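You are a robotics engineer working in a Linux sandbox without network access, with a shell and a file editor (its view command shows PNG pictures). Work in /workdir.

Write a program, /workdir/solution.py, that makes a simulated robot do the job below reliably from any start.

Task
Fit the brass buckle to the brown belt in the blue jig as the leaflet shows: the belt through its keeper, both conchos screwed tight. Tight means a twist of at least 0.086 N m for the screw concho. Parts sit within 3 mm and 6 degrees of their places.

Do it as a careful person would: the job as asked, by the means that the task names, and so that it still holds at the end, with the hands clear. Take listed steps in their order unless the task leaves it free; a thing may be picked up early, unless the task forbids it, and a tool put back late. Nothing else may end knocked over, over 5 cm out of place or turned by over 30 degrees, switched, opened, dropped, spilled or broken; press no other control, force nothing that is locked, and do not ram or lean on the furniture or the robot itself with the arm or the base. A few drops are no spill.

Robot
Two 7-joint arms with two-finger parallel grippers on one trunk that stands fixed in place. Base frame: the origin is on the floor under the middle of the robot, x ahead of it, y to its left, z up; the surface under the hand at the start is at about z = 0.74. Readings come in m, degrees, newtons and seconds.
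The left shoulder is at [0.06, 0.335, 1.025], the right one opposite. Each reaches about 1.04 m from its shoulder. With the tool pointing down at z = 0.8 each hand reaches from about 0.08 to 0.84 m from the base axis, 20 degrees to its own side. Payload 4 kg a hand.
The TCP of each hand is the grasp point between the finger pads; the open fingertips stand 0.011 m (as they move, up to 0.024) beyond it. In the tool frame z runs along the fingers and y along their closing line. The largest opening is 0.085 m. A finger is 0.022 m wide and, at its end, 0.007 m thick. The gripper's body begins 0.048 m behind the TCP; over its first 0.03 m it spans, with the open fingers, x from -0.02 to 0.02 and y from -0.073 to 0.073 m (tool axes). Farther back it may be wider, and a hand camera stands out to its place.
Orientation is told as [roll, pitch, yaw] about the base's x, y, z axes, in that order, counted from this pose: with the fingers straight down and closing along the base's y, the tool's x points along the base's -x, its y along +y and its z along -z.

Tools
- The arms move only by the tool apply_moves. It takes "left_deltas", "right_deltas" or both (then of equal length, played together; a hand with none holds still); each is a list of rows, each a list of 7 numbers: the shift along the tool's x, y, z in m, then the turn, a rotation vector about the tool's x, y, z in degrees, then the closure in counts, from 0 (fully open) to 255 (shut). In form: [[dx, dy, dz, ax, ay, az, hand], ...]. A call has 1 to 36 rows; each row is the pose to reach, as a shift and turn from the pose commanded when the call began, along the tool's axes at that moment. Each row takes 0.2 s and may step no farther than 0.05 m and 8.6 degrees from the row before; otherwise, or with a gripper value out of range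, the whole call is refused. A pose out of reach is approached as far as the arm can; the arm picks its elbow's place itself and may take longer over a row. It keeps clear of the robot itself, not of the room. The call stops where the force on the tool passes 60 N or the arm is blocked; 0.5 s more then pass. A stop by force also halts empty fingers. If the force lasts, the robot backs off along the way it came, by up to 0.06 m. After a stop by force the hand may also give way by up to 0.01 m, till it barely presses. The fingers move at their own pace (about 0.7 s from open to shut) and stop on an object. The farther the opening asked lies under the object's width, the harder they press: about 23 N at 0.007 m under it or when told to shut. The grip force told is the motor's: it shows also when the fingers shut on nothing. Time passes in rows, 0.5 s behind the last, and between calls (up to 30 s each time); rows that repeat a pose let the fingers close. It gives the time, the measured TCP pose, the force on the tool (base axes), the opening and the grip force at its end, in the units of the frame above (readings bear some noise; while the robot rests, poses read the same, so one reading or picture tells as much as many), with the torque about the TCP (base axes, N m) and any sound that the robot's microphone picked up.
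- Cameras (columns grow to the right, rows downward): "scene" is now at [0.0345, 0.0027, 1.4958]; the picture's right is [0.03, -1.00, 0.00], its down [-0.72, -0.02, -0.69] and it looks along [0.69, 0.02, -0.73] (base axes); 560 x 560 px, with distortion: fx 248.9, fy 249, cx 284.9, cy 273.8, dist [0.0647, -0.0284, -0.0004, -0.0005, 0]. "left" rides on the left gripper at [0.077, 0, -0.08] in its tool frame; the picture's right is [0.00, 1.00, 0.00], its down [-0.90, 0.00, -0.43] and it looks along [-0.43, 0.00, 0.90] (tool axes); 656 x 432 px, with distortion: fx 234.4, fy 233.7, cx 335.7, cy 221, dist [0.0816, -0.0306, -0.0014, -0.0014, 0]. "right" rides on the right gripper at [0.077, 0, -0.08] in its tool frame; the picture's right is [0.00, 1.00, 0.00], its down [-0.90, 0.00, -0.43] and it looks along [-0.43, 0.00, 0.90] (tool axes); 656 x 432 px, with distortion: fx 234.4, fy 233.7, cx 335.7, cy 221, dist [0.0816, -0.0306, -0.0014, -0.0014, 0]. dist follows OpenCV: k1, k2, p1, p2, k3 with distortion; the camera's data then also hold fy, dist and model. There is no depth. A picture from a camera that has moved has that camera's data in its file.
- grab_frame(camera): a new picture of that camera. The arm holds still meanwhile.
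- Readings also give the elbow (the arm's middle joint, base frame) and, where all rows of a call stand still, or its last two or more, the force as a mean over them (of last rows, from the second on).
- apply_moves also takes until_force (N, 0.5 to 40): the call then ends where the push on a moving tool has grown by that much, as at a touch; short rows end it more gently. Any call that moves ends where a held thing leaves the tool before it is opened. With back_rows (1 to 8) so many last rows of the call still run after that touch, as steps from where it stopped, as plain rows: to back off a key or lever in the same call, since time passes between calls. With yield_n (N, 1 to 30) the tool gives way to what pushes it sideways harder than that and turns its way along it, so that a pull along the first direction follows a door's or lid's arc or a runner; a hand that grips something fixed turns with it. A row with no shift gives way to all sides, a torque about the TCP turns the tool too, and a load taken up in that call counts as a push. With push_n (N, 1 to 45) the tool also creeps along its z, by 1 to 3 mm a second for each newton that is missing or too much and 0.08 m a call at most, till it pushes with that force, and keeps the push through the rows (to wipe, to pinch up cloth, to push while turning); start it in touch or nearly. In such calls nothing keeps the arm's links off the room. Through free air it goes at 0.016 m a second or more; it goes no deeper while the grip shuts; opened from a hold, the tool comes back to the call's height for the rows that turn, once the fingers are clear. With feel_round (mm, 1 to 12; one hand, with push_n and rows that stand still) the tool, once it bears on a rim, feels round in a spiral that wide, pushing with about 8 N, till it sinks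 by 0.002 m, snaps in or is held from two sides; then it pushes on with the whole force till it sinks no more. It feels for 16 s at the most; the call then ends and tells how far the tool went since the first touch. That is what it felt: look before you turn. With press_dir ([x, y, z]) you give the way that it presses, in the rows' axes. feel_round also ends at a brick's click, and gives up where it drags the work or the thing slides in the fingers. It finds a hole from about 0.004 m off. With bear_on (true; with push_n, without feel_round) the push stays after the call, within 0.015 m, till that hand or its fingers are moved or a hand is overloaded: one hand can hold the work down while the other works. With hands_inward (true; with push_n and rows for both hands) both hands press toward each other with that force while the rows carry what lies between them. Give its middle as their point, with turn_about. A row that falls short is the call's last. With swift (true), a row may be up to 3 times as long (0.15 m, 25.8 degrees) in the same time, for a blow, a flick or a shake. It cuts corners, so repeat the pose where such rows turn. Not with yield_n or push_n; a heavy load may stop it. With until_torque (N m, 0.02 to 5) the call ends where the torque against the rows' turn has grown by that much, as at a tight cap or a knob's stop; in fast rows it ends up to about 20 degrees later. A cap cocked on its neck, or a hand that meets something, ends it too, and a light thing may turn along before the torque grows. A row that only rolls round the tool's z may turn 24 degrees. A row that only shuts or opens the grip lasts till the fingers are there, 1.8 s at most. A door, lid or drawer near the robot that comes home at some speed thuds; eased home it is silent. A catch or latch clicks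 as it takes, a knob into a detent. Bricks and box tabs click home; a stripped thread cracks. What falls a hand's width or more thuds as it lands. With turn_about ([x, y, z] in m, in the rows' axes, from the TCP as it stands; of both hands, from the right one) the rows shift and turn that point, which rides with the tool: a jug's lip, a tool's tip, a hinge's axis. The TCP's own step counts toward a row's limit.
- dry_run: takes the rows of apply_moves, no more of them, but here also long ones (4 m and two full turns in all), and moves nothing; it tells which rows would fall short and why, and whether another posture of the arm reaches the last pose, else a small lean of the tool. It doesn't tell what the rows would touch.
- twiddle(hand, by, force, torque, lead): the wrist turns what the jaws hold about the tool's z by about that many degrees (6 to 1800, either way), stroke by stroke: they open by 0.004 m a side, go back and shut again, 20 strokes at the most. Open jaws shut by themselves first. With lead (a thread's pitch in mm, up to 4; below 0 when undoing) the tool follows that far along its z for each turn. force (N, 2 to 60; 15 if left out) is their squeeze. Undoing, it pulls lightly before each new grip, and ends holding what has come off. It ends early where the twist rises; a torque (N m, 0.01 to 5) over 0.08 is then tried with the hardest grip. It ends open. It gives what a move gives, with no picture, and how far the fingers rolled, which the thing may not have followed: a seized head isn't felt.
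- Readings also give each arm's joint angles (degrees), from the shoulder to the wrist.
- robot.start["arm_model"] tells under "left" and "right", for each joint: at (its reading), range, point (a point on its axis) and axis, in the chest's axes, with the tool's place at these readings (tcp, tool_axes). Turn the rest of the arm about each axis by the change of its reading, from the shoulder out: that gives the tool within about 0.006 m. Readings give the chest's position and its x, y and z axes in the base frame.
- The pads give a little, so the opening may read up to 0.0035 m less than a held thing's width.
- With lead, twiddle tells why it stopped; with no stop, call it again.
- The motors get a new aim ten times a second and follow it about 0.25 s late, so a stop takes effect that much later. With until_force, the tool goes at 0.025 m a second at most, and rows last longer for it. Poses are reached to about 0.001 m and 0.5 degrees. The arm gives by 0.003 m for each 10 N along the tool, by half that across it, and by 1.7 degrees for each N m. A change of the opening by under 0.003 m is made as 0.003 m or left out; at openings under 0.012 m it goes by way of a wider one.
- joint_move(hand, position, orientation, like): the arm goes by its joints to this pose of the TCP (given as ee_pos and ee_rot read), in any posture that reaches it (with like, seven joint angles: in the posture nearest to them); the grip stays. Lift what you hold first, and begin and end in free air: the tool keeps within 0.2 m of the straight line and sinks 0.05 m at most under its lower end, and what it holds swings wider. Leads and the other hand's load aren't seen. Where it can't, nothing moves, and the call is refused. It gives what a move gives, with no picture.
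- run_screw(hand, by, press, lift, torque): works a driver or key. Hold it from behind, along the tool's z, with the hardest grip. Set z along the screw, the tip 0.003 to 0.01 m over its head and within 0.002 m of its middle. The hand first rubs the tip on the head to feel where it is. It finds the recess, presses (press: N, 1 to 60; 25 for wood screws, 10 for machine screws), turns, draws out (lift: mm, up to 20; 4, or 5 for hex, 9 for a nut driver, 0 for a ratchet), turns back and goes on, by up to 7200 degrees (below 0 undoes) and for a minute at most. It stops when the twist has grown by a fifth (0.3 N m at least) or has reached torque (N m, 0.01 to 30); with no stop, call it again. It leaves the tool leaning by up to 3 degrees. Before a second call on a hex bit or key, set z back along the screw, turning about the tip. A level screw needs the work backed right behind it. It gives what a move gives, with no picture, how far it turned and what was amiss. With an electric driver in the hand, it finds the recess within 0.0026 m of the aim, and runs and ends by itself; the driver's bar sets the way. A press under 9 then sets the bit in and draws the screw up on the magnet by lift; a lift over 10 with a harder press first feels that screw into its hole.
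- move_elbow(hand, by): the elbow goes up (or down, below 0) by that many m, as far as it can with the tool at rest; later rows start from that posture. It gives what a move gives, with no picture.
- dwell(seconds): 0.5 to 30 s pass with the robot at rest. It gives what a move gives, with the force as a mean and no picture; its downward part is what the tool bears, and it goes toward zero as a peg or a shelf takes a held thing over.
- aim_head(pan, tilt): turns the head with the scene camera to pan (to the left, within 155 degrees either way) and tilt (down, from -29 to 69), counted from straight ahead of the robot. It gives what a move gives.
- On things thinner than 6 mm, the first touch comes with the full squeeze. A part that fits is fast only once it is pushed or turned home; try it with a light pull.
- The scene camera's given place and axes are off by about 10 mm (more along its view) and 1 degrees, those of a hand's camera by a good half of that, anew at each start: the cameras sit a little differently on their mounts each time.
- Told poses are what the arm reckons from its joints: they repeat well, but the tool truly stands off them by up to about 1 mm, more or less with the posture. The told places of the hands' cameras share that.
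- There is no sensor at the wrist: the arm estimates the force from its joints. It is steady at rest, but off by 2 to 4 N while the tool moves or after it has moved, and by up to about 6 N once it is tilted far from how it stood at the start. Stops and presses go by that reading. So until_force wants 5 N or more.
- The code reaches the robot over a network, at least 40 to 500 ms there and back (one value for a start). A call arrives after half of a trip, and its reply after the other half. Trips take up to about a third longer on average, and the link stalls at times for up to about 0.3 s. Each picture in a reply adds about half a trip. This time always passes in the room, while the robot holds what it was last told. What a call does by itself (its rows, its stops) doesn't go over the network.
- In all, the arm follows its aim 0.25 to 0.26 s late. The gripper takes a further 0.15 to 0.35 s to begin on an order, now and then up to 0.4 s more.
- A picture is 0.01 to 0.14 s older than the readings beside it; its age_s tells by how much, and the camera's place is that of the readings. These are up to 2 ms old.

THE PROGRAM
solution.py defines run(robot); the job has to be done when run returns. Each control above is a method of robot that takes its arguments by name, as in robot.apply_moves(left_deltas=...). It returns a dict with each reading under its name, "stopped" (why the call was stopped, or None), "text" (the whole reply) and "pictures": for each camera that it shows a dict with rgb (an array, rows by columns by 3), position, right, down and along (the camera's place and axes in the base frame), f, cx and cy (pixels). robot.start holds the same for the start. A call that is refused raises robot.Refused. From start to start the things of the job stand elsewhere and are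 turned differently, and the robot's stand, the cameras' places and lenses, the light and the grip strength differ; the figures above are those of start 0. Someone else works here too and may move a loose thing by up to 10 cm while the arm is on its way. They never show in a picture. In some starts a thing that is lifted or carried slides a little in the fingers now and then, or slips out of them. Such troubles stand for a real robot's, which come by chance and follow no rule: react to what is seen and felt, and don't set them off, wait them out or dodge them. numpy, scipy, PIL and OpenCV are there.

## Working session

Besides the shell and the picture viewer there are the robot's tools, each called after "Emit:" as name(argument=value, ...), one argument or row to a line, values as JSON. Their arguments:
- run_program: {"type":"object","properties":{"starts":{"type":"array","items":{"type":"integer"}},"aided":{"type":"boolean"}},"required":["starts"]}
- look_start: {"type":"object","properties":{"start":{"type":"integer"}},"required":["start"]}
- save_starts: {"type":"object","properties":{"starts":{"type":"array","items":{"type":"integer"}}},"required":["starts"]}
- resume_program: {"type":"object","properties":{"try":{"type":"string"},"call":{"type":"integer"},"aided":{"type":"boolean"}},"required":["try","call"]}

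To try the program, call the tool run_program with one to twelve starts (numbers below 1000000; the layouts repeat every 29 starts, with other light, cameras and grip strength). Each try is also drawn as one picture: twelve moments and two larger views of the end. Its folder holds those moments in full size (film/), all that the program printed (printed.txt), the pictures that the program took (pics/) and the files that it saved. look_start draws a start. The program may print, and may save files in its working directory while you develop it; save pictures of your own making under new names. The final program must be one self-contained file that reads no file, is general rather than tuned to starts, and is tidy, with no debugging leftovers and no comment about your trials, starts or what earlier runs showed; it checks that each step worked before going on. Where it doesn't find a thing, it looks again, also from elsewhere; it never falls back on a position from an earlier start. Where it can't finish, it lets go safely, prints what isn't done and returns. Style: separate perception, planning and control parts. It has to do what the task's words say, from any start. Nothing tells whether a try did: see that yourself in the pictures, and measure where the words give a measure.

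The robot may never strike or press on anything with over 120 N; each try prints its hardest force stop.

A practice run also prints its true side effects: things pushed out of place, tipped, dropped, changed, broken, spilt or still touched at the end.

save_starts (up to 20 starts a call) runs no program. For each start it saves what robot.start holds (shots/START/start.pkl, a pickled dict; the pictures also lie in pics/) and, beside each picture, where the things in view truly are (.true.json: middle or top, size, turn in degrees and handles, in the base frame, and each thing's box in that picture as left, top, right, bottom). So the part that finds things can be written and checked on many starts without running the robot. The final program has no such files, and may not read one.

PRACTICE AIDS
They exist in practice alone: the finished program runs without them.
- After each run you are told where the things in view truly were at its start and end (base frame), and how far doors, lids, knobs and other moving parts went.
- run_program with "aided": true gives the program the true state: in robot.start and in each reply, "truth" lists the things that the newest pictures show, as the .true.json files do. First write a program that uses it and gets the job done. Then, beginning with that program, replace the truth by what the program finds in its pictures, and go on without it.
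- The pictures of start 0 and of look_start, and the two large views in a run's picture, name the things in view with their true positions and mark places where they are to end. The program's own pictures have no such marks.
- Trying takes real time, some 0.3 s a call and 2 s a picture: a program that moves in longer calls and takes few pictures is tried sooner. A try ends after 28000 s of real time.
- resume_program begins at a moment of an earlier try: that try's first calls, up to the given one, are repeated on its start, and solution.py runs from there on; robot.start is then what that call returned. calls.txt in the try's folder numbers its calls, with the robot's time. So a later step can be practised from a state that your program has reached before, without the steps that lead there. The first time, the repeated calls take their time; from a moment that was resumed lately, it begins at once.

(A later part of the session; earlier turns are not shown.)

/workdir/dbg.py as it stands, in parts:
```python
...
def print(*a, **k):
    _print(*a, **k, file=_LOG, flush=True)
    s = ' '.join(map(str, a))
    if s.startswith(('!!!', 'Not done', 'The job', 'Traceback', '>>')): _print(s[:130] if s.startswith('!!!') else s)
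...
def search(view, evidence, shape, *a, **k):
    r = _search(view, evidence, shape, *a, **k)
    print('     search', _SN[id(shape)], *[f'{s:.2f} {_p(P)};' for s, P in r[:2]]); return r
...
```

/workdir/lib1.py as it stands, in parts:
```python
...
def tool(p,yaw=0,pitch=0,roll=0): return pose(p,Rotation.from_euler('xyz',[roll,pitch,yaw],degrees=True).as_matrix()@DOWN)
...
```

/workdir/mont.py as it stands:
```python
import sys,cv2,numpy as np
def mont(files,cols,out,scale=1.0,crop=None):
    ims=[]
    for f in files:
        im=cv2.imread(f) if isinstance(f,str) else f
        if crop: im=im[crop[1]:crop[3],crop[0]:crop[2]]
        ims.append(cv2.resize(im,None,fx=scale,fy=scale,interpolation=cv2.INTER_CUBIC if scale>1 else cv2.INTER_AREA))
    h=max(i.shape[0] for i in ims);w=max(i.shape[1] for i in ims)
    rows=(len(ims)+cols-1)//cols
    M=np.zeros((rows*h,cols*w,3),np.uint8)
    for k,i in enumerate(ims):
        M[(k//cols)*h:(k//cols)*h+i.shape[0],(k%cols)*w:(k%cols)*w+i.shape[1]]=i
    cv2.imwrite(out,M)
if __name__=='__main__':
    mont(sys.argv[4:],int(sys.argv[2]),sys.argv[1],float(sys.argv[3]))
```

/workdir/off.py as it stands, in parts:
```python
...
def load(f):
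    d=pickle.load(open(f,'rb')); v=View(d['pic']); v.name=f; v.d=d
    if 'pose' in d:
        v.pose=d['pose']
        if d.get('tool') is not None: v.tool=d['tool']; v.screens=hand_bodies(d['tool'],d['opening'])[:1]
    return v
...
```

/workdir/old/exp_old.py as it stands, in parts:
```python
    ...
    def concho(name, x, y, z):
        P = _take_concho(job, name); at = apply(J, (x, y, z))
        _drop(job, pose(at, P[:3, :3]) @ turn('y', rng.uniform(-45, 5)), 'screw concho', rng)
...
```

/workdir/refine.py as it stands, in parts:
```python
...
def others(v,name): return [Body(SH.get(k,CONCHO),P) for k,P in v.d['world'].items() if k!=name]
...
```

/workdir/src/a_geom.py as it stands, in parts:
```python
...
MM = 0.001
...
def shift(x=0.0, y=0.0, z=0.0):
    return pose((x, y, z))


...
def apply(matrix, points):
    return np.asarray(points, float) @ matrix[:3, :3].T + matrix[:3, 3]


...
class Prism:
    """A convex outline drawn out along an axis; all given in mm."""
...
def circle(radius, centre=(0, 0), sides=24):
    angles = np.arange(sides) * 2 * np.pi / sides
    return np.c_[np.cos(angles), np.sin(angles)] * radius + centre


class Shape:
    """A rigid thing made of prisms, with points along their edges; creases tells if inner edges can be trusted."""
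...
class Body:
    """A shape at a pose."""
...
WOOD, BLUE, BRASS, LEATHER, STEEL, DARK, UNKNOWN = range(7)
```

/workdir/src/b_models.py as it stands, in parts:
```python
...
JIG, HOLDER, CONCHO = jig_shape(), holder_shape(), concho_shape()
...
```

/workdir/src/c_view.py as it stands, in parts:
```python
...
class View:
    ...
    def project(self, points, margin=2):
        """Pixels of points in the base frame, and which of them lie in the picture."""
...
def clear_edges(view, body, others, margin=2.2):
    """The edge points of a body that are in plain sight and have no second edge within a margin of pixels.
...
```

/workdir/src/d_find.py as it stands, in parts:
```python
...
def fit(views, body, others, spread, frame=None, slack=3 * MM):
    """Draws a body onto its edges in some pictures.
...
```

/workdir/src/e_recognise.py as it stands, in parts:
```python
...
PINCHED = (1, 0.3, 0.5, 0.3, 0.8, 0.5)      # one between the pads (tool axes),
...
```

```bash
cd /workdir && cat refine.py | head -50; grep -hE "(held|FAIL) (concho|keeper|buckle).*SLID" runs/02[5-9]_*/log.txt runs/03[0-3]_*/log.txt | cut -c1-150; grep -hE "held concho" runs/03[0-3]_*/log.txt | awk '{print $3}' | sort | uniq -c | tr '\n' ' '
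```

```text
from off import *
def refine(make,params,free,items,reaches=(2.5,2.5,2,2,1.5,1.5,1.5),psig=1.5):
    "items: dicts view, pose, others, sig(6) ; pose prior stays at the first pose"
    p0=dict(params)
    for it in items: it['t']=np.zeros(6)
    n=len(free)+6*len(items)
    for reach in reaches:
        sh=make(params); D=[]
        for f in free:
            for e in (1e-4,-1e-4):
                q=dict(params); q[f]+=e; pts=make(q).points
                if pts.shape==sh.points.shape: D.append((pts-sh.points)/e); break
            else: raise Exception(f)
        D=np.array(D); H=np.zeros((n,n)); g=np.zeros(n)
        for i,it in enumerate(items):
            v=it['view']; P=it['pose']@from_twist(it['t']); e=find_edges(v,Body(sh,P),[*v.screens,*it['others']],reach)
            T=inverse(v.pose)@P; X=sh.points[e.index]; Xc=apply(T,X); r=e.errors(Xc)
            G=e.planes/np.linalg.norm(Xc,axis=1,keepdims=True)@T[:3,:3]
            J=np.zeros((len(r),n)); J[:,:len(free)]=np.einsum('fnk,nk->nf',D[:,e.index],G)
            o=len(free)+6*i; J[:,o:o+6]=np.c_[G,np.cross(X,G)]
            w=e.weights/(1+(r/(0.3*reach))**2)/0.5**2/max(1,len(r)/100)
            H+=J.T@(J*w[:,None]); g+=J.T@(w*r); it['m']=(np.abs(r)<0.9).sum()/max(e.expected,1)
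        sig=np.r_[[psig]*len(free),np.concatenate([np.array(it['sig'])/U for it in items])]
        x=np.r_[[params[f]-p0[f] for f in free],np.concatenate([it['t'] for it in items])]
        A=H+np.diag(sig**-2.); dx=-np.linalg.solve(A,g+x/sig**2); sd=np.sqrt(np.diag(np.linalg.inv(A)))
        for j,f in enumerate(free): params[f]+=dx[j]
        for i,it in enumerate(items): it['t']+=dx[len(free)+6*i:][:6]
    print('  '.join(f'{f}={params[f]:.2f}({sd[j]:.2f})' for j,f in enumerate(free)))
    print('match',[round(float(it['m']),2) for it in items])
    return make(params)
SH=dict(jig=JIG,holder=HOLDER,buckle=BUCKLE,keeper=KEEPER,belt=BELT)
TN=dict(buckle='brass buckle',keeper='belt keeper',belt='drilled belt strap',concho='screw concho')
def true_pose(v,name,near_to=None):
    ts=[t for t in v.d['truth'] if t['name']==TN[name]]
    t=ts[0] if near_to is None else min(ts,key=lambda t:np.linalg.norm(np.array(t['centre'][:2])-near_to[:2]))
    return shift(*t['centre'][:2],t['foot_top_z'][0]+(0.007 if name=='concho' else 0))@turn('z',t['yaw'])
def others(v,name): return [Body(SH.get(k,CONCHO),P) for k,P in v.d['world'].items() if k!=name]
def old_views(pattern,key):
    mounts=pickle.load(open('jig3.pkl','rb'))[2]; out=[]
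    for f in sorted(glob.glob(pattern)):
        v=load(f); v.pose=v.told@mounts[key]; v.screens=[Body(hand_shape(85),v.told@inverse(CAM_IN_TOOL))]; out.append(v)
    return out
     held concho m0.61 SLID [705.4, 91.3, 778.3] h29.8 t0.5 d[-0.5, 0.4, 0.0] | true [0.706, 0.092] z0.771 h-60.0 t0
     held concho m0.60 SLID [755.6, 92.0, 777.4] h29.9 t0.3 d[-1.7, 0.2, 0.3] | true [0.756, 0.092] z0.77 h-62.0 t1
     held concho m0.51 SLID [706.0, 99.4, 790.7] h30.2 t1.1 d[1.9, -0.5, -1.1] | true [0.705, 0.099] z0.783 h-60.0 t0
     held concho m0.17 SLID [705.3, -5.1, 788.8] h29.7 t0.2 d[-1.6, 0.1, -0.1] | true [0.706, -0.003] z0.783 h-60.0 t1
     held concho m0.30 SLID [659.2, 141.4, 778.5] h-29.7 t1.2 d[3.8, 0.1, 0.5] | true [0.655, 0.143] z0.77 h-90.0 t1
     held concho m0.25 SLID [651.7, 144.4, 776.7] h-29.8 t0.5 d[-4.6, 0.5, 0.1] | true [0.652, 0.144] z0.77 h-90.0 t0
     held concho m0.42 SLID [658.3, 100.4, 789.9] h29.8 t0.6 d[2.3, -0.6, -1.1] | true [0.657, 0.099] z0.782 h-91.0 t1
     held concho m0.56 SLID [653.2, 97.9, 778.3] h29.8 t0.1 d[-2.3, 0.1, 0.2] | true [0.654, 0.097] z0.771 h-91.0 t1
     held keeper m0.56 SLID [702.5, -47.0, 766.5] h-89.9 t0.5 d[-2.7, 0.6, -0.4] | true [0.705, -0.047] z0.768 h-90.0 t0
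     held concho m0.35 SLID [757.2, 49.9, 779.3] h30.5 t0.9 d[2.3, -0.8, -0.6] | true [0.756, 0.048] z0.771 h-69.0 t1
     held concho m0.49 SLID [755.4, 46.7, 777.3] h-30.0 t0.3 d[-0.8, 0.3, -0.4] | true [0.754, 0.048] z0.767 h-140.0 t4
     held concho m0.46 SLID [705.0, 142.3, 788.4] h-30.0 t0.2 d[-0.9, 0.2, -0.1] | true [0.706, 0.141] z0.782 h-90.0 t1
     held concho m0.54 SLID [704.4, 142.7, 777.3] h-30.1 t0.3 d[-0.9, 0.1, -0.2] | true [0.705, 0.142] z0.771 h-90.0 t1
     held concho m0.61 SLID [704.2, -58.5, 776.9] h30.2 t0.1 d[-1.1, 0.3, -0.1] | true [0.704, -0.058] z0.77 h-60.0 t1
      1 m0.17       1 m0.25       1 m0.30       1 m0.35       1 m0.42       1 m0.44       1 m0.46       1 m0.49       1 m0.50       3 m0.51       1 m0.54       2 m0.56       2 m0.57       2 m0.58       3 m0.59       2 m0.60       3 m0.61       1 m0.62       4 m0.65       2 m0.66       2 m0.67       4 m0.68       4 m0.69       1 m0.70       6 m0.71       2 m0.72       3 m0.73       1 m0.74       2 m0.75       3 m0.76       4 m0.77       2 m0.78       1 m0.79       3 m0.80       2 m0.81       3 m0.82       1 m0.83       1 m0.84       3 m0.85       1 m0.90       1 m0.95 
```

```bash
cd /workdir && cat off.py | head -40; grep -B1 -E "held concho" runs/032_start30/log.txt | grep -E "LOOK|held" | cut -c1-130; grep -B1 -E "held concho" runs/032_start29/log.txt | grep -E "LOOK|held" | cut -c1-130
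```

```text
"offline helpers"
import pickle,glob,sys,time,json
for _f in sorted(glob.glob('/workdir/src/[a-y]_*.py')): exec(compile(open(_f).read(),_f,'exec'))
from mont import mont
np.set_printoptions(suppress=True,linewidth=200)
U=np.array([1e3,1e3,1e3,57.3,57.3,57.3])
def load(f):
    d=pickle.load(open(f,'rb')); v=View(d['pic']); v.name=f; v.d=d
    if 'pose' in d:
        v.pose=d['pose']
        if d.get('tool') is not None: v.tool=d['tool']; v.screens=hand_bodies(d['tool'],d['opening'])[:1]
    return v
def overlay(v,bodies,others=(),scale=3,pad=15,gain=1.4,allp=True):
    im=np.clip(cv2.resize(v.rgb,None,fx=scale,fy=scale,interpolation=cv2.INTER_CUBIC)*gain,0,255).astype(np.uint8)[:,:,::-1].copy()
    P=[]
    for b in bodies:
        idx,px,ac,ow,st=clear_edges(v,b,[o for o in [*bodies,*others,*v.screens] if o is not b],margin=0.35 if allp else 2.2)
        P.append(px)
        for p in px: cv2.circle(im,tuple(np.round(((p+0.5)*scale-0.5)*16).astype(int)),12,(0,0,255),-1,cv2.LINE_AA,4)
    P=np.vstack(P)
    if len(P)==0 or pad is None: return im
    lo=np.maximum((P.min(0)-pad)*scale,0).astype(int); hi=((P.max(0)+pad)*scale).astype(int)
    return im[lo[1]:hi[1],lo[0]:hi[0]]
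CAM_IN_TOOL=pose((0.0768,0,-0.0805),np.c_[[0,1,0],unit(np.array([-0.9022,0,-0.4312])),unit(np.array([-0.4312,0,0.9022]))])
def truth(s):
    T={}
    for c in ['scene','left','right']:
        for t in json.load(open(f'/workdir/shots/{s}/pics/000_{c}.true.json'))['things']: T[t['name']]=t
    return T
JIGS={0:(.705,0),1:(.655,.1),2:(.705,-.1),3:(.705,0),4:(.705,0),5:(.705,.05),6:(.755,.05),7:(.705,.05),8:(.705,.1),9:(.705,.05),10:(.705,-.1),11:(.705,-.05),12:(.705,.05),13:(.705,.1),14:(.655,-.05),15:(.755,.05),16:(.705,.05),17:(.705,0),18:(.755,-.05),19:(.755,0)}
#126 LOOK left move_on.set_concho.line_up
     held concho m0.51 [656.0, 143.4, 790.3] h-30.5 t0.5 d[0.2, -0.0, -0.4] | true [0.655, 0.143] z0.783 h-90.0 t0
#128 LOOK left move_on.set_concho.line_up
     held concho m0.30 SLID [659.2, 141.4, 778.5] h-29.7 t1.2 d[3.8, 0.1, 0.5] | true [0.655, 0.143] z0.77 h-90.0 t1
#130 LOOK left move_on.set_concho.line_up
     held concho m0.25 SLID [651.7, 144.4, 776.7] h-29.8 t0.5 d[-4.6, 0.5, 0.1] | true [0.652, 0.144] z0.77 h-90.0 t0
#132 LOOK left move_on.set_concho.line_up
     held concho m0.65 [654.8, 142.7, 778.2] h-30.3 t0.5 d[0.1, -0.1, -0.1] | true [0.655, 0.142] z0.772 h-90.0 t0
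#168 LOOK right move_on.set_concho.line_up
     held concho m0.42 SLID [658.3, 100.4, 789.9] h29.8 t0.6 d[2.3, -0.6, -1.1] | true [0.657, 0.099] z0.782 h-91.0 t1
#170 LOOK right move_on.set_concho.line_up
     held concho m0.56 SLID [653.2, 97.9, 778.3] h29.8 t0.1 d[-2.3, 0.1, 0.2] | true [0.654, 0.097] z0.771 h-91.0 t1
#172 LOOK right move_on.set_concho.line_up
     held concho m0.65 [655.5, 98.2, 777.1] h30.2 t0.7 d[0.3, 0.1, 0.1] | true [0.656, 0.098] z0.77 h-90.0 t1
#123 LOOK right move_on.set_concho.line_up
     held concho m0.72 [704.7, 39.2, 790.0] h29.7 t0.3 d[-0.3, 0.0, -0.4] | true [0.704, 0.041] z0.783 h-60.0 t0
#125 LOOK right move_on.set_concho.line_up
     held concho m0.77 [706.4, 40.4, 777.8] h29.7 t0.3 d[-0.1, 0.0, -0.4] | true [0.706, 0.042] z0.771 h-60.0 t0
#163 LOOK right move_on.set_concho.line_up
     held concho m0.17 SLID [705.3, -5.1, 788.8] h29.7 t0.2 d[-1.6, 0.1, -0.1] | true [0.706, -0.003] z0.783 h-60.0 t1
#165 LOOK right move_on.set_concho.line_up
     held concho m0.59 [706.2, -3.5, 778.8] h29.6 t0.5 d[-0.5, -0.1, -0.4] | true [0.706, -0.002] z0.773 h-60.0 t1
```

```bash
cd /workdir && export OMP_NUM_THREADS=1 && cat > t14.py <<'E'
from refine import *
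ims=[]
for r,n in [('032_start30',126),('032_start30',128),('032_start30',130),('032_start30',132),('032_start30',168),('032_start29',163),('033_start35',176),('033_start35',180)]:
    v=load(f'runs/{r}/v{n:03d}.pkl'); b=Body(CONCHO,v.d['tool']@v.d['load'])
    p=v.project(b.middle)[0]
    im=cv2.getRectSubPix(v.rgb,(90,70),tuple(map(float,p)))
    ims.append(np.clip(cv2.resize(im,None,fx=4,fy=4,interpolation=cv2.INTER_CUBIC)*1.25,0,255).astype(np.uint8)[:,:,::-1].copy())
    idx,px,ac,ow,st=clear_edges(v,b,[*others(v,'x'),*v.screens])
    for q in px: cv2.circle(ims[-1],tuple(np.round(((q-p+(44.5,34.5)+0.5)*4-0.5)*16).astype(int)),14,(0,0,255),-1,cv2.LINE_AA,4)
mont(ims,4,'v/m.png')
E
python3 t14.py
```

```text
(no output)
```

View /workdir/v/m.png

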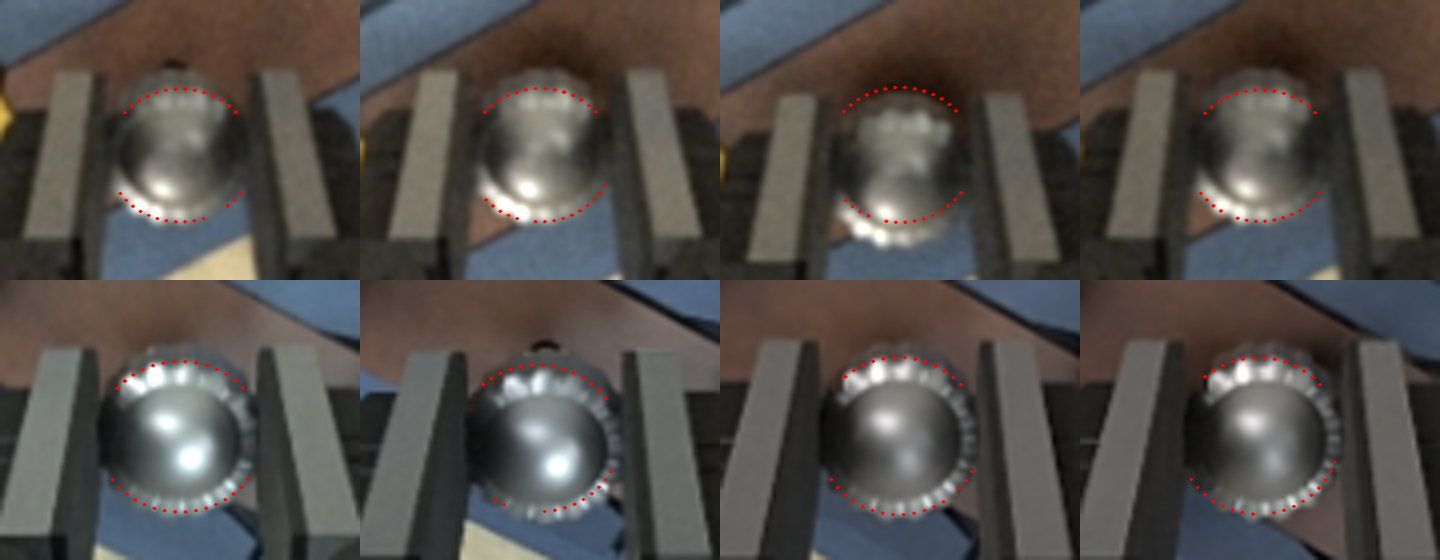

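```bash
cd /workdir && cat src/b_models.py; sed -n 60,150p src/a_geom.py
```

```text
# ============================================================== the things and their sizes

def jig_shape():
    """Origin on the table under the base's middle; x runs from the end stop towards the belt's coil."""
    prisms = [box((-135, 135), (-41.7, 41.7), (0, 13)),
              box((-131.3, 17.6), (-12.8, 12.8), (13, 19.6)),
              Prism([(-131.3, 19.6), (-120, 19.6), (-120, 23.4), (-122, 24.6), (-131.3, 24.6)], -12.8, 12.8, "y"),
              box((17.6, 31), (-11.6, 11.6), (13, 23.4)),
              box((31, 45.6), (-20.5, 20.5), (13, 19.6)),
              box((45.6, 130.2), (-23.8, 23.8), (13, 23.9))]
    for side in (1, -1):
        ledge = np.array([(10.7, 13), (27.8, 13), (27.8, 23.9), (11.6, 23.9), (10.7, 21.7)])
        rail = np.array([(-67.3, 16.8), (-67.3, 27.8), (29.4, 27.8), (29.4, 20.2), (18.1, 16.8)])
        slot_end = np.array([(20.5, 13), (27.8, 13), (27.8, 25.9), (21.3, 25.9), (20.5, 24.5)])
        prisms += [Prism(ledge * (side, 1), -67.3, 31, "x"), Prism(rail * (1, side), 23.9, 26.6),
                   Prism(slot_end * (side, 1), 32, 45, "x")]
        prisms += [Prism(circle(4, (x, side * 33.1), 12), 13, 13.3, stuff=STEEL) for x in (-125, 123)]
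    return Shape(BLUE, prisms, spacing=2 * MM)


def holder_shape():
    screws = [Prism(circle(4, (side * 45, -side * 11), 12), 15.6, 16, stuff=STEEL) for side in (1, -1)]
    return Shape(LEATHER, [box((-52, 52), (-19, 19), (0, 15.6)), *screws])


def buckle_shape():
    """Origin on the underside; x runs from the frame towards the tang's end."""
    prisms = [box((-18.7, 67.7), (-9.9, 9.9), (0, 3.6)), box((-24.1, -18.7), (-22.5, 22.5), (0, 8.1)),
              Prism([(-68, -17.9), (-68, 17.9), (-62.9, 22.5), (-62.9, -22.5)], 0, 8.1),
              box((-62.9, -24.1), (17.2, 22.5), (0, 8.1)), box((-62.9, -24.1), (-22.5, -17.2), (0, 8.1)),
              box((-68, -21), (-1, 1), (8.1, 11.2))]
    prisms += [Prism(circle(2.8, (x, 0), 10), -0.05, 3.65, stuff=DARK) for x in TANG_HOLES]
    return Shape(BRASS, prisms, spacing=1 * MM)


def keeper_shape():
    """Origin on the underside; the belt goes through along x."""
    bars = [box((-6, 6), (-19.1, 19.1), heights) for heights in ((0, 2), (12.2, 14.2))]
    ends = [box((-6, 6), sides, (2, 12.2)) for sides in ((17.1, 19.1), (-19.1, -17.1))]
    return Shape(BRASS, bars + ends, spacing=0.7 * MM, creases=False)


def belt_shape():
    """Origin on the underside; x runs from the tip towards the coil."""
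    strap = [(-99.5, -13), (-99.5, 13), (-96.5, 16), (67, 16), (67, -16), (-96.5, -16)]
    holes = [Prism(circle(3.5, (x, 0), 10), -0.05, 3.85, stuff=UNKNOWN) for x in BELT_HOLES]
    return Shape(LEATHER, [Prism(strap, 0, 3.8), Prism(circle(32, (67, 34), 36), -16, 16, "y"), *holes])


def concho_shape():
    """Origin under the head, whose side mirrors the table."""
    head = [Prism(circle(10.6), 7.48, 7.5), Prism(circle(10.65), 0.02, 7.48, stuff=WOOD), Prism(circle(10.6), 0, 0.02)]
    dome = [Prism(circle(7, sides=12), 7.5, 9.5), Prism(circle(3.5, sides=12), 9.5, 11)]
    return Shape(STEEL, [*head, *dome, Prism(circle(2.1, sides=12), -7, 0, stuff=UNKNOWN)], 1 * MM, creases=False)


def tip_length(opening):
    """How far the fingertips stand beyond the TCP: they swing forward as they shut."""
    return np.sqrt((57.1 * MM) ** 2 - (opening / 2 - 5.5 * MM) ** 2) - 33.2 * MM


@lru_cache(maxsize=None)
def hand_shape(opening_mm):
    """The gripper in the tool's frame: palm, wrist, camera, and each finger with its two links."""
    def link(start, end, half):
        span = unit(np.subtract(end, start)) * half
        across = span[::-1] * (1, -1)
        return np.array([start - span + across, start - span - across, end + span - across, end + span + across])

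    face, tip = opening_mm / 2, tip_length(opening_mm * MM) / MM
    swing = np.radians(41.1) - np.arcsin((face - 4.9) / 57.1)
    knuckle = np.array([30.6 + 31.7 * np.cos(swing - 0.12), -83.5 + 31.7 * np.sin(swing - 0.12)])
    pieces = [(np.array([(face, tip), (face + 7.5, tip), (face + 7.5, tip - 38), (face, tip - 38)]), 11),
              (np.array([(face + 7, tip - 9), (face + 11, tip - 12), (face + 20, tip - 40), (face + 30, tip - 47),
                         (face + 28, tip - 57), (face + 2, tip - 48)]), 11),
              (link((12.7, -77), (face + 7.8, tip - 45), 6.5), 19.5),
              (link(knuckle, (face + 25.3, tip - 51), 7), 14)]
    prisms = [Prism(outline * (side, 1), -half, half, "x") for outline, half in pieces for side in (1, -1)]
    prisms += [Prism([(-16, -66), (16, -66), (38, -90), (38, -140), (-38, -140), (-38, -90)], -42, 42, "y"),
               Prism(circle(55, sides=12), -300, -140)]
    return Shape(UNKNOWN, prisms, spacing=5 * MM)


TANG_HOLES = (9.8, 53.8)        # mm along the buckle
BELT_HOLES = (-71.8, -27.8)     # mm along the belt
BELT_TIP = (-99.5 * MM, 0, 0)
JIG, HOLDER, CONCHO = jig_shape(), holder_shape(), concho_shape()
BUCKLE, KEEPER, BELT = buckle_shape(), keeper_shape(), belt_shape()
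CAMERA = Shape(UNKNOWN, [box((40, 105), (-25, 25), (-115, -68))], spacing=8 * MM)


def heading(matrix):
    """The direction of a pose's x axis, seen from above."""
    return np.degrees(np.arctan2(matrix[1, 0], matrix[0, 0]))


def tilt(matrix):
    return np.degrees(np.arccos(np.clip(matrix[2, 2], -1.0, 1.0)))


def offset(first, second):
    """How far two poses are apart, as a distance and an angle."""
    twist = to_twist(inverse(first) @ second)
    return np.linalg.norm(twist[:3]), np.degrees(np.linalg.norm(twist[3:]))


def grid(xs, ys):
    return np.stack(np.meshgrid(xs, ys), -1)


class Prism:
    """A convex outline drawn out along an axis; all given in mm."""

    def __init__(self, outline, low, high, axis="z", stuff=None):
        outline = np.asarray(outline, float)
        count = len(outline)
        order = {"x": [2, 0, 1], "y": [0, 2, 1], "z": [0, 1, 2]}[axis]
        rings = [np.c_[outline, np.full(count, end)][:, order] for end in (low, high)]
        self.stuff = stuff
        self.corners = np.vstack(rings) * MM
        self.middle = self.corners.mean(0)
        here, ahead = np.arange(count), (np.arange(count) + 1) % count
        along = np.array([0.0, 0.0, 1.0])[order]
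        sides = np.cross(self.corners[ahead] - self.corners[here], along)
        normals = unit(np.vstack([sides, along, along]))
        anchors = self.corners[np.r_[here, 0, count]]
        inward = ((anchors - self.middle) * normals).sum(1) < 0
        normals[inward] *= -1
        self.normals, self.offsets = normals, (normals * anchors).sum(1)
        ends = np.full(count, count)
        # Each edge: its two corners, then its two faces.
        self.edges = np.vstack([np.c_[here, ahead, here, ends],
                                np.c_[here + count, ahead + count, here, ends + 1],
                                np.c_[ahead, ahead + count, here, ahead]])

    def cast(self, origin, rays):
        """Distance along each ray to the solid (inf for a miss) and the face that it meets."""
        slope = rays @ self.normals.T
        slope[np.abs(slope) < 1e-9] = 1e-9
        reach = (self.offsets - self.normals @ origin) / slope
        entries = np.where(slope < 0, reach, -np.inf)
        near, far = entries.max(1), np.where(slope > 0, reach, np.inf).min(1)
        return np.where((near <= far) & (near > 0), near, np.inf), entries.argmax(1)


def box(xs, ys, zs, stuff=None):
    outline = [(xs[0], ys[0]), (xs[1], ys[0]), (xs[1], ys[1]), (xs[0], ys[1])]
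    return Prism(outline, zs[0], zs[1], stuff=stuff)


def circle(radius, centre=(0, 0), sides=24):
    angles = np.arange(sides) * 2 * np.pi / sides
    return np.c_[np.cos(angles), np.sin(angles)] * radius + centre


class Shape:
    """A rigid thing made of prisms, with points along their edges; creases tells if inner edges can be trusted."""

    def __init__(self, stuff, prisms, spacing=1.5 * MM, creases=True):
        self.stuff, self.prisms, self.creases = stuff, prisms, creases
        for prism in prisms:
            prism.stuff = stuff if prism.stuff is None else prism.stuff
        self.corners = np.vstack([prism.corners for prism in prisms])
        self.middle = (self.corners.min(0) + self.corners.max(0)) / 2
        self.radius = np.linalg.norm(self.corners - self.middle, axis=1).max()
        points, tangents, faces = [], [], []
        for prism in prisms:
            for first, second, face_a, face_b in prism.edges:
                start, span = prism.corners[first], prism.corners[second] - prism.corners[first]
                count = max(1, int(np.linalg.norm(span) / spacing))
                for share in (np.arange(count) + 0.5) / count:
                    points.append(start + share * span)
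                    tangents.append(span)
                    faces.append(prism.normals[[face_a, face_b]])
        self.points, self.tangents, self.faces = np.array(points), unit(np.array(tangents)), np.array(faces)


@dataclass
class Body:
    """A shape at a pose."""
```

```bash
cd /workdir && export OMP_NUM_THREADS=1 && cat > t14.py <<'E'
from refine import *
import re
from multiprocessing import Pool
def cshape(wall):
    head = [Prism(circle(10.6), 7.48, 7.5), Prism(circle(10.65), 0.02, 7.48, stuff=wall), Prism(circle(10.6), 0, 0.02)]
    dome = [Prism(circle(7, sides=12), 7.5, 9.5), Prism(circle(3.5, sides=12), 9.5, 11)]
    return Shape(STEEL, [*head, *dome, Prism(circle(2.1, sides=12), -7, 0, stuff=UNKNOWN)], 1 * MM, creases=False)
V=dict(A=CONCHO,B=cshape(STEEL),C=cshape(UNKNOWN))
def items():
    for d in sorted(glob.glob('runs/03[0-3]_*')):
        L=open(d+'/log.txt').read().split('\n'); first=None
        for a,b in zip(L,L[1:]):
            if 'STEP' in a: first=None
            if 'LOOK' in a and re.search('(held|FAIL) concho.* d\[',b):
                n=int(a.split()[0][1:]); first=first or n
                yield d,n,first
def one(a):
    d,n,first=a; v=load(f'{d}/v{n:03d}.pkl'); inh=pickle.load(open(f'{d}/v{first:03d}.pkl','rb'))['load']
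    oth=others(v,'x'); pads=v.tool@shift(z=15*MM); exp=v.tool@inh; out=[]
    for k,sh in V.items():
        row=[]
        for x in (0,2.5,-2.5,5,-5):
            f=fit([v],Body(sh,pads@shift(x*MM)@inverse(pads)@exp),oth,PINCHED,pads,3*MM if x==0 else 2*MM)
            row.append((f.match,(apply(inverse(pads),Body(sh,f.pose).middle)-apply(inverse(pads),Body(sh,exp).middle))[0]*1e3))
        out.append(row)
    return out
if __name__=='__main__':
    A=list(items())
    with Pool(2) as p: R=np.array(p.map(one,A))
    pickle.dump((A,R),open('t14.pkl','wb'))
    for i,k in enumerate(V):
        m,x=R[:,i,0,0],R[:,i,0,1]; best=R[np.arange(len(R)),i,R[:,i,:,0].argmax(1)]
        print(k,len(m),'match',np.percentile(m,[0,5,25,50]).round(2),'x',np.percentile(x,[0,5,50,95,100]).round(1),'best x',np.percentile(best[:,1],[0,5,50,95,100]).round(1),'n slid',(best[:,0]>m+0.15).sum())
E
time python3 t14.py
```

```text
A 84 match [0.19 0.43 0.6  0.7 ] x [-1.4 -0.8 -0.   1.6  3.4] best x [-1.7 -1.1 -0.2  2.4  3.9] n slid 12
B 84 match [0.18 0.28 0.51 0.74] x [-2.  -1.8 -0.2  0.6  3. ] best x [-4.8 -3.2  0.1  1.1  4. ] n slid 17
C 84 match [0.57 0.75 0.85 0.9 ] x [-1.2 -0.9 -0.2  0.6  2.9] best x [-1.7 -1.4 -0.2  1.   3.7] n slid 0/workdir/t14.py:14: SyntaxWarning: invalid escape sequence '\['
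  if 'LOOK' in a and re.search('(held|FAIL) concho.* d\[',b):

real	1m25.758s
user	2m40.992s
sys	0m0.186s
```

```bash
cd /workdir && export OMP_NUM_THREADS=1 && sed -i "s/re.search('(held/re.search(r'(held/" t14.py && cat > t15.py <<'E'
from t14 import *
A,R=pickle.load(open('t14.pkl','rb'))
for a,r in zip(A,R):
    if abs(r[2,0,1])>1.1 or r[2,0,0]<0.7: print(a,r[2].round(2).tolist())
def one(a):
    d,n,first=a; v=load(f'{d}/v{n:03d}.pkl'); inh=pickle.load(open(f'{d}/v{first:03d}.pkl','rb'))['load']
    oth=others(v,'x'); pads=v.tool@shift(z=15*MM); exp=v.tool@inh; out=[]
    for k in 'AC':
      sh=V[k]; row=[]
      for x in (2,-2,3.5,-3.5,5,-5,7,-7):
        f=fit([v],Body(sh,pads@shift(x*MM)@inverse(pads)@exp),oth,PINCHED,pads)
        row.append((f.match,(apply(inverse(pads),Body(sh,f.pose).middle)-apply(inverse(pads),Body(sh,exp).middle))[0]*1e3))
      out.append(row)
    return out
with Pool(2) as p: Q=np.array(p.map(one,A))
for i,k in enumerate('AC'):
  for j,x in enumerate((2,-2,3.5,-3.5,5,-5,7,-7)):
    q=Q[:,i,j]; bad=np.abs(q[:,1]-R[:,2,0,1])>1.3
    print(k,x,'wrong',bad.sum(),'their match',np.percentile(q[bad,0],[10,50,90,100]).round(2) if bad.any() else '')
E
python3 t15.py
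```

```text
('runs/031_start13', 152, 152) [[0.57, 0.31], [0.69, 0.81], [0.58, -0.79], [0.61, 1.3], [0.3, -2.39]]
('runs/031_start13', 154, 152) [[0.66, 0.79], [0.76, 1.57], [0.35, -0.76], [0.75, 1.91], [0.26, -3.36]]
('runs/031_start6', 195, 195) [[0.67, -0.69], [0.67, -0.24], [0.67, -1.13], [0.65, 0.21], [0.68, -1.67]]
('runs/032_start29', 163, 163) [[0.89, -1.12], [0.86, -0.64], [0.85, -1.67], [0.0, 5.0], [0.81, -2.26]]
('runs/033_start35', 233, 233) [[1.0, 2.93], [0.97, 3.45], [0.0, -2.5], [0.94, 4.08], [0.0, -5.0]]
('runs/033_start35', 235, 233) [[0.94, 2.4], [0.94, 2.96], [0.06, -2.77], [0.97, 3.71], [0.05, -3.54]]
('runs/033_start39', 172, 170) [[0.88, -1.16], [0.88, -0.77], [0.89, -1.65], [0.18, 5.81], [0.83, -2.12]]
A 2 wrong 51 their match [0.24 0.42 0.67 0.78]
A -2 wrong 1 their match [0.64 0.64 0.64 0.64]
A 3.5 wrong 66 their match [0.22 0.45 0.69 0.8 ]
A -3.5 wrong 2 their match [0.02 0.12 0.22 0.25]
A 5 wrong 78 their match [0.24 0.53 0.7  0.81]
A -5 wrong 7 their match [0.06 0.19 0.62 0.72]
A 7 wrong 81 their match [0.1  0.37 0.66 0.8 ]
A -7 wrong 48 their match [0.   0.18 0.77 0.85]
C 2 wrong 0 their match 
C -2 wrong 0 their match 
C 3.5 wrong 4 their match [0.03 0.14 0.34 0.41]
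C -3.5 wrong 3 their match [0.01 0.05 0.29 0.35]
C 5 wrong 31 their match [0.09 0.18 0.33 0.44]
C -5 wrong 15 their match [0.02 0.32 0.51 0.88]
C 7 wrong 77 their match [0.   0.18 0.86 0.97]
C -7 wrong 82 their match [0.   0.28 0.88 1.  ]
```

```bash
cd /workdir && grep -B1 -A1 -E "held keeper" runs/032_start33/log.txt | cut -c1-140; grep -hE "held keeper" runs/03[0-3]_*/log.txt | awk '{print $3}' | sort | uniq -c | tr '\n' ' '; echo; grep -hE "held buckle" runs/03[0-3]_*/log.txt | awk '{print $3}' | sort | uniq -c | tr '\n' ' '; sed -n 1,140p src/f_plan.py
```

```text
#69 LOOK right move_on.lay_keeper.line_up
     held keeper m0.77 [702.8, -46.6, 782.4] h-89.9 t0.2 d[-1.3, -0.3, 0.1] | true [0.705, -0.046] z0.782 h-90.0 t0
     fit  jig m0.92 c0.86 [704.8, 0.0, 740.1] h-90.0 t0.1 moved 1.5/0.1
--
#71 LOOK right move_on.lay_keeper.line_up
     held keeper m0.88 [707.4, -47.7, 770.9] h-90.2 t0.3 d[1.0, 0.2, -0.5] | true [0.707, -0.047] z0.771 h-90.0 t0
     fit  jig m0.95 c0.87 [705.0, 0.0, 740.2] h-90.0 t0.0 moved 0.2/0.0
--
#73 LOOK right move_on.lay_keeper.line_up
     held keeper m0.82 [705.2, -46.9, 770.3] h-90.0 t0.2 d[0.8, 0.3, -0.2] | true [0.705, -0.046] z0.77 h-90.0 t0
     fit  jig m0.96 c0.88 [704.8, -0.1, 740.1] h-90.0 t0.0 moved 0.2/0.0
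--
#77 LOOK right move_on.lay_keeper.line_up
     held keeper m0.56 SLID [702.5, -47.0, 766.5] h-89.9 t0.5 d[-2.7, 0.6, -0.4] | true [0.705, -0.047] z0.768 h-90.0 t0
     fit  jig m0.95 c0.87 [704.8, 0.2, 740.2] h-90.0 t0.0 moved 0.3/0.0
--
#79 LOOK right move_on.lay_keeper.line_up
     held keeper m1.00 [706.4, -38.0, 767.4] h-90.4 t0.7 d[1.8, 0.2, 0.3] | true [0.707, -0.038] z0.769 h-90.0 t0
     fit  jig m0.94 c0.88 [704.8, -0.0, 740.4] h-90.0 t0.1 moved 0.3/0.1
      1 m0.56       1 m0.69       1 m0.71       2 m0.77       1 m0.79       2 m0.82       1 m0.83       1 m0.85       5 m0.87       3 m0.88       3 m0.89       1 m0.90       4 m0.91       1 m0.92       3 m0.93       5 m0.94       7 m0.95       3 m0.96       3 m0.97       8 m0.98       5 m0.99      13 m1.00 
      2 m0.63       1 m0.65       1 m0.67       1 m0.68       2 m0.69       2 m0.70       3 m0.71       2 m0.72       2 m0.73       1 m0.74       1 m0.75       5 m0.76       2 m0.77       5 m0.78       5 m0.79       6 m0.80       3 m0.81       2 m0.82       8 m0.83       5 m0.84       3 m0.85       3 m0.86       5 m0.87       1 m0.89       1 m0.90       2 m0.92 

# ============================================================== planning: reach and paths

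SIDES = {"left": 1, "right": -1}
UPPER_ARM, FOREARM, HAND = 0.42, 0.3145, 0.3095
REACH = 0.725               # from the shoulder to the wrist, with the elbow still a little bent
CLEAR_HEIGHT = 105 * MM     # over all that stands on the table
FULL_OPENING = 85 * MM


def shoulder(side):
    return np.array([0.06, 0.33 * SIDES[side], 1.025])


def bearing(side, point):
    """The direction in which a point lies from a shoulder."""
    x, y, _ = point - shoulder(side)
    return np.degrees(np.arctan2(y, x))


def pointing(facing, pitch):
    """The tool with its fingers down and its camera facing a direction, the fingers pitched towards that side."""
    return turn("z", facing) @ turn("y", -pitch) @ turn("x", 180)


def stretch(side, tool):
    return apply(tool, (0, 0, -HAND)) - shoulder(side)


def wrist_angles(side, tool):
    """The wrist's bend and roll with the elbow up; without roll the camera faces away from the shoulder."""
    span = stretch(side, tool)
    length, along = np.linalg.norm(span), unit(span)
    slope = np.arccos(np.clip((FOREARM ** 2 + length ** 2 - UPPER_ARM ** 2) / (2 * FOREARM * length), -1, 1))
    forearm = (np.cos(slope) * along + np.sin(slope) * unit(along * along[2] - (0, 0, 1))) @ tool[:3, :3]
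    return np.degrees([np.arccos(forearm[2]), np.arctan2(forearm[1], forearm[0])])


def swivel(side, tool):
    """How far the camera faces aside from the direction in which the arm reaches out."""
    return wrap(heading(tool) - bearing(side, apply(tool, (0, 0, -HAND))))


def strain(side, tool):
    """Near 0 for an easy pose, more near the arm's limits, inf beyond them."""
    bend, roll = wrist_angles(side, tool)
    spare = np.array([(REACH - 4 * MM - np.linalg.norm(stretch(side, tool))) / 0.03,
                      (112 - bend) / 10, (bend - 12) / 15, (160 - abs(roll)) / 25])
    return np.inf if spare.min() < 0 else np.maximum(1 - spare, 0).sum() + abs(roll) / 400


def within_reach(side, tool):
    """The pose itself, or the nearest at its height that the arm reaches."""
    span = stretch(side, tool)
    share = np.sqrt(REACH ** 2 - span[2] ** 2) / np.linalg.norm(span[:2])
    return shift(*span[:2] * min(share - 1, 0)) @ tool


def unpitched(side, tool):
    """The pose, pitched back if need be, so that the wrist does not pass straight, where it would flip."""
    while tool[2, 0] > np.sin(np.radians(22)):
        bend, roll = wrist_angles(side, tool)
        if bend > 20 and abs(roll) < abs(swivel(side, tool)) + 60:
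            break
        tool = tool @ turn("y", -2)
    return tool


def viewpoint(side, spot, facing, back=45 * MM, aside=0.0, distance=0.135):
    """A pose from which the hand's camera has a spot in full view."""
    return within_reach(side, pose(spot) @ pointing(facing, 20) @ shift(-back, aside, -distance))


def line(start, goal, stride, swing=7.0, about=0.0):
    """Poses to a goal, a stride and a swing apart at most; the tool spins the way that is nearest to about."""
    flip = turn("x", 180)
    first, last = (Rotation.from_matrix((end @ flip)[:3, :3]).as_euler("ZYX", degrees=True) for end in (start, goal))
    change = wrap(last - first - (about, 0, 0)) + (about, 0, 0)
    span = goal[:3, 3] - start[:3, 3]
    count = max(1, int(np.ceil(max(np.linalg.norm(span) / stride, np.linalg.norm(change) / swing))))
    return [pose(start[:3, 3] + share * span,
                 Rotation.from_euler("ZYX", first + share * change, degrees=True).as_matrix()) @ flip
            for share in np.arange(1, count + 1) / count]


def hand_bodies(tool, opening, load=None):
    """The gripper, its camera, and the load (a body in the tool's frame) if it holds one."""
    bodies = [Body(hand_shape(round(min(opening, FULL_OPENING) / MM)), tool), Body(CAMERA, tool)]
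    return bodies + ([Body(load.shape, tool @ load.pose)] if load else [])


def headroom(bodies):
    return min(body.corners[:, 2].min() for body in bodies) - TABLE


def raised(tool, height, opening, load=None):
    """The pose, lifted if need be till the hand and its load are at a height over the table."""
    return shift(z=max(height - headroom(hand_bodies(tool, opening, load)), 0.0)) @ tool


def backed_off(tool, height):
    """The pose moved up by a height, square to the line on which the fingers close."""
    way = np.array([0, 0, 1]) - tool[2, 1] * tool[:3, 1]
    return pose(way * height / way[2]) @ tool


def gap(first, second):
    """A lower bound of the distance between two bodies; below 0 where they overlap."""
    apart = np.linalg.norm(first.middle - second.middle) - first.shape.radius - second.shape.radius
    if apart > 0.02:
        return apart
    gaps = [0.02]
    for solid, other in ((first, second), (second, first)):
        points = apply(inverse(solid.pose), other.points)
        points = points[(np.abs(points - solid.shape.middle) < np.ptp(solid.shape.corners, axis=0) / 2 + 0.02).all(1)]
        gaps += [(points @ prism.normals.T - prism.offsets).max(1).min(initial=1.0) for prism in solid.shape.prisms]
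    return min(gaps)


@dataclass
class Surroundings:
    """What the hand must not run into."""
    bodies: list
    clutter: Clutter

    def gap(self, moving):
        return min((gap(first, second) for first in moving for second in self.bodies), default=1.0)

    def room(self, moving):
        points = np.vstack([body.points for body in moving])
        return self.clutter.room(points[points[:, 2] < TABLE + 85 * MM])

    def leave_free(self, body):
        """Whether there is room for the open fingers all round a body on the table."""
        return self.room([body]) > 40 * MM and all(
            self.gap([Body(body.shape, shift(*step) @ body.pose)]) > 15 * MM for step in circle(30 * MM, sides=4))


def route(side, start, roll, goal, opening, load, surroundings, low):
```

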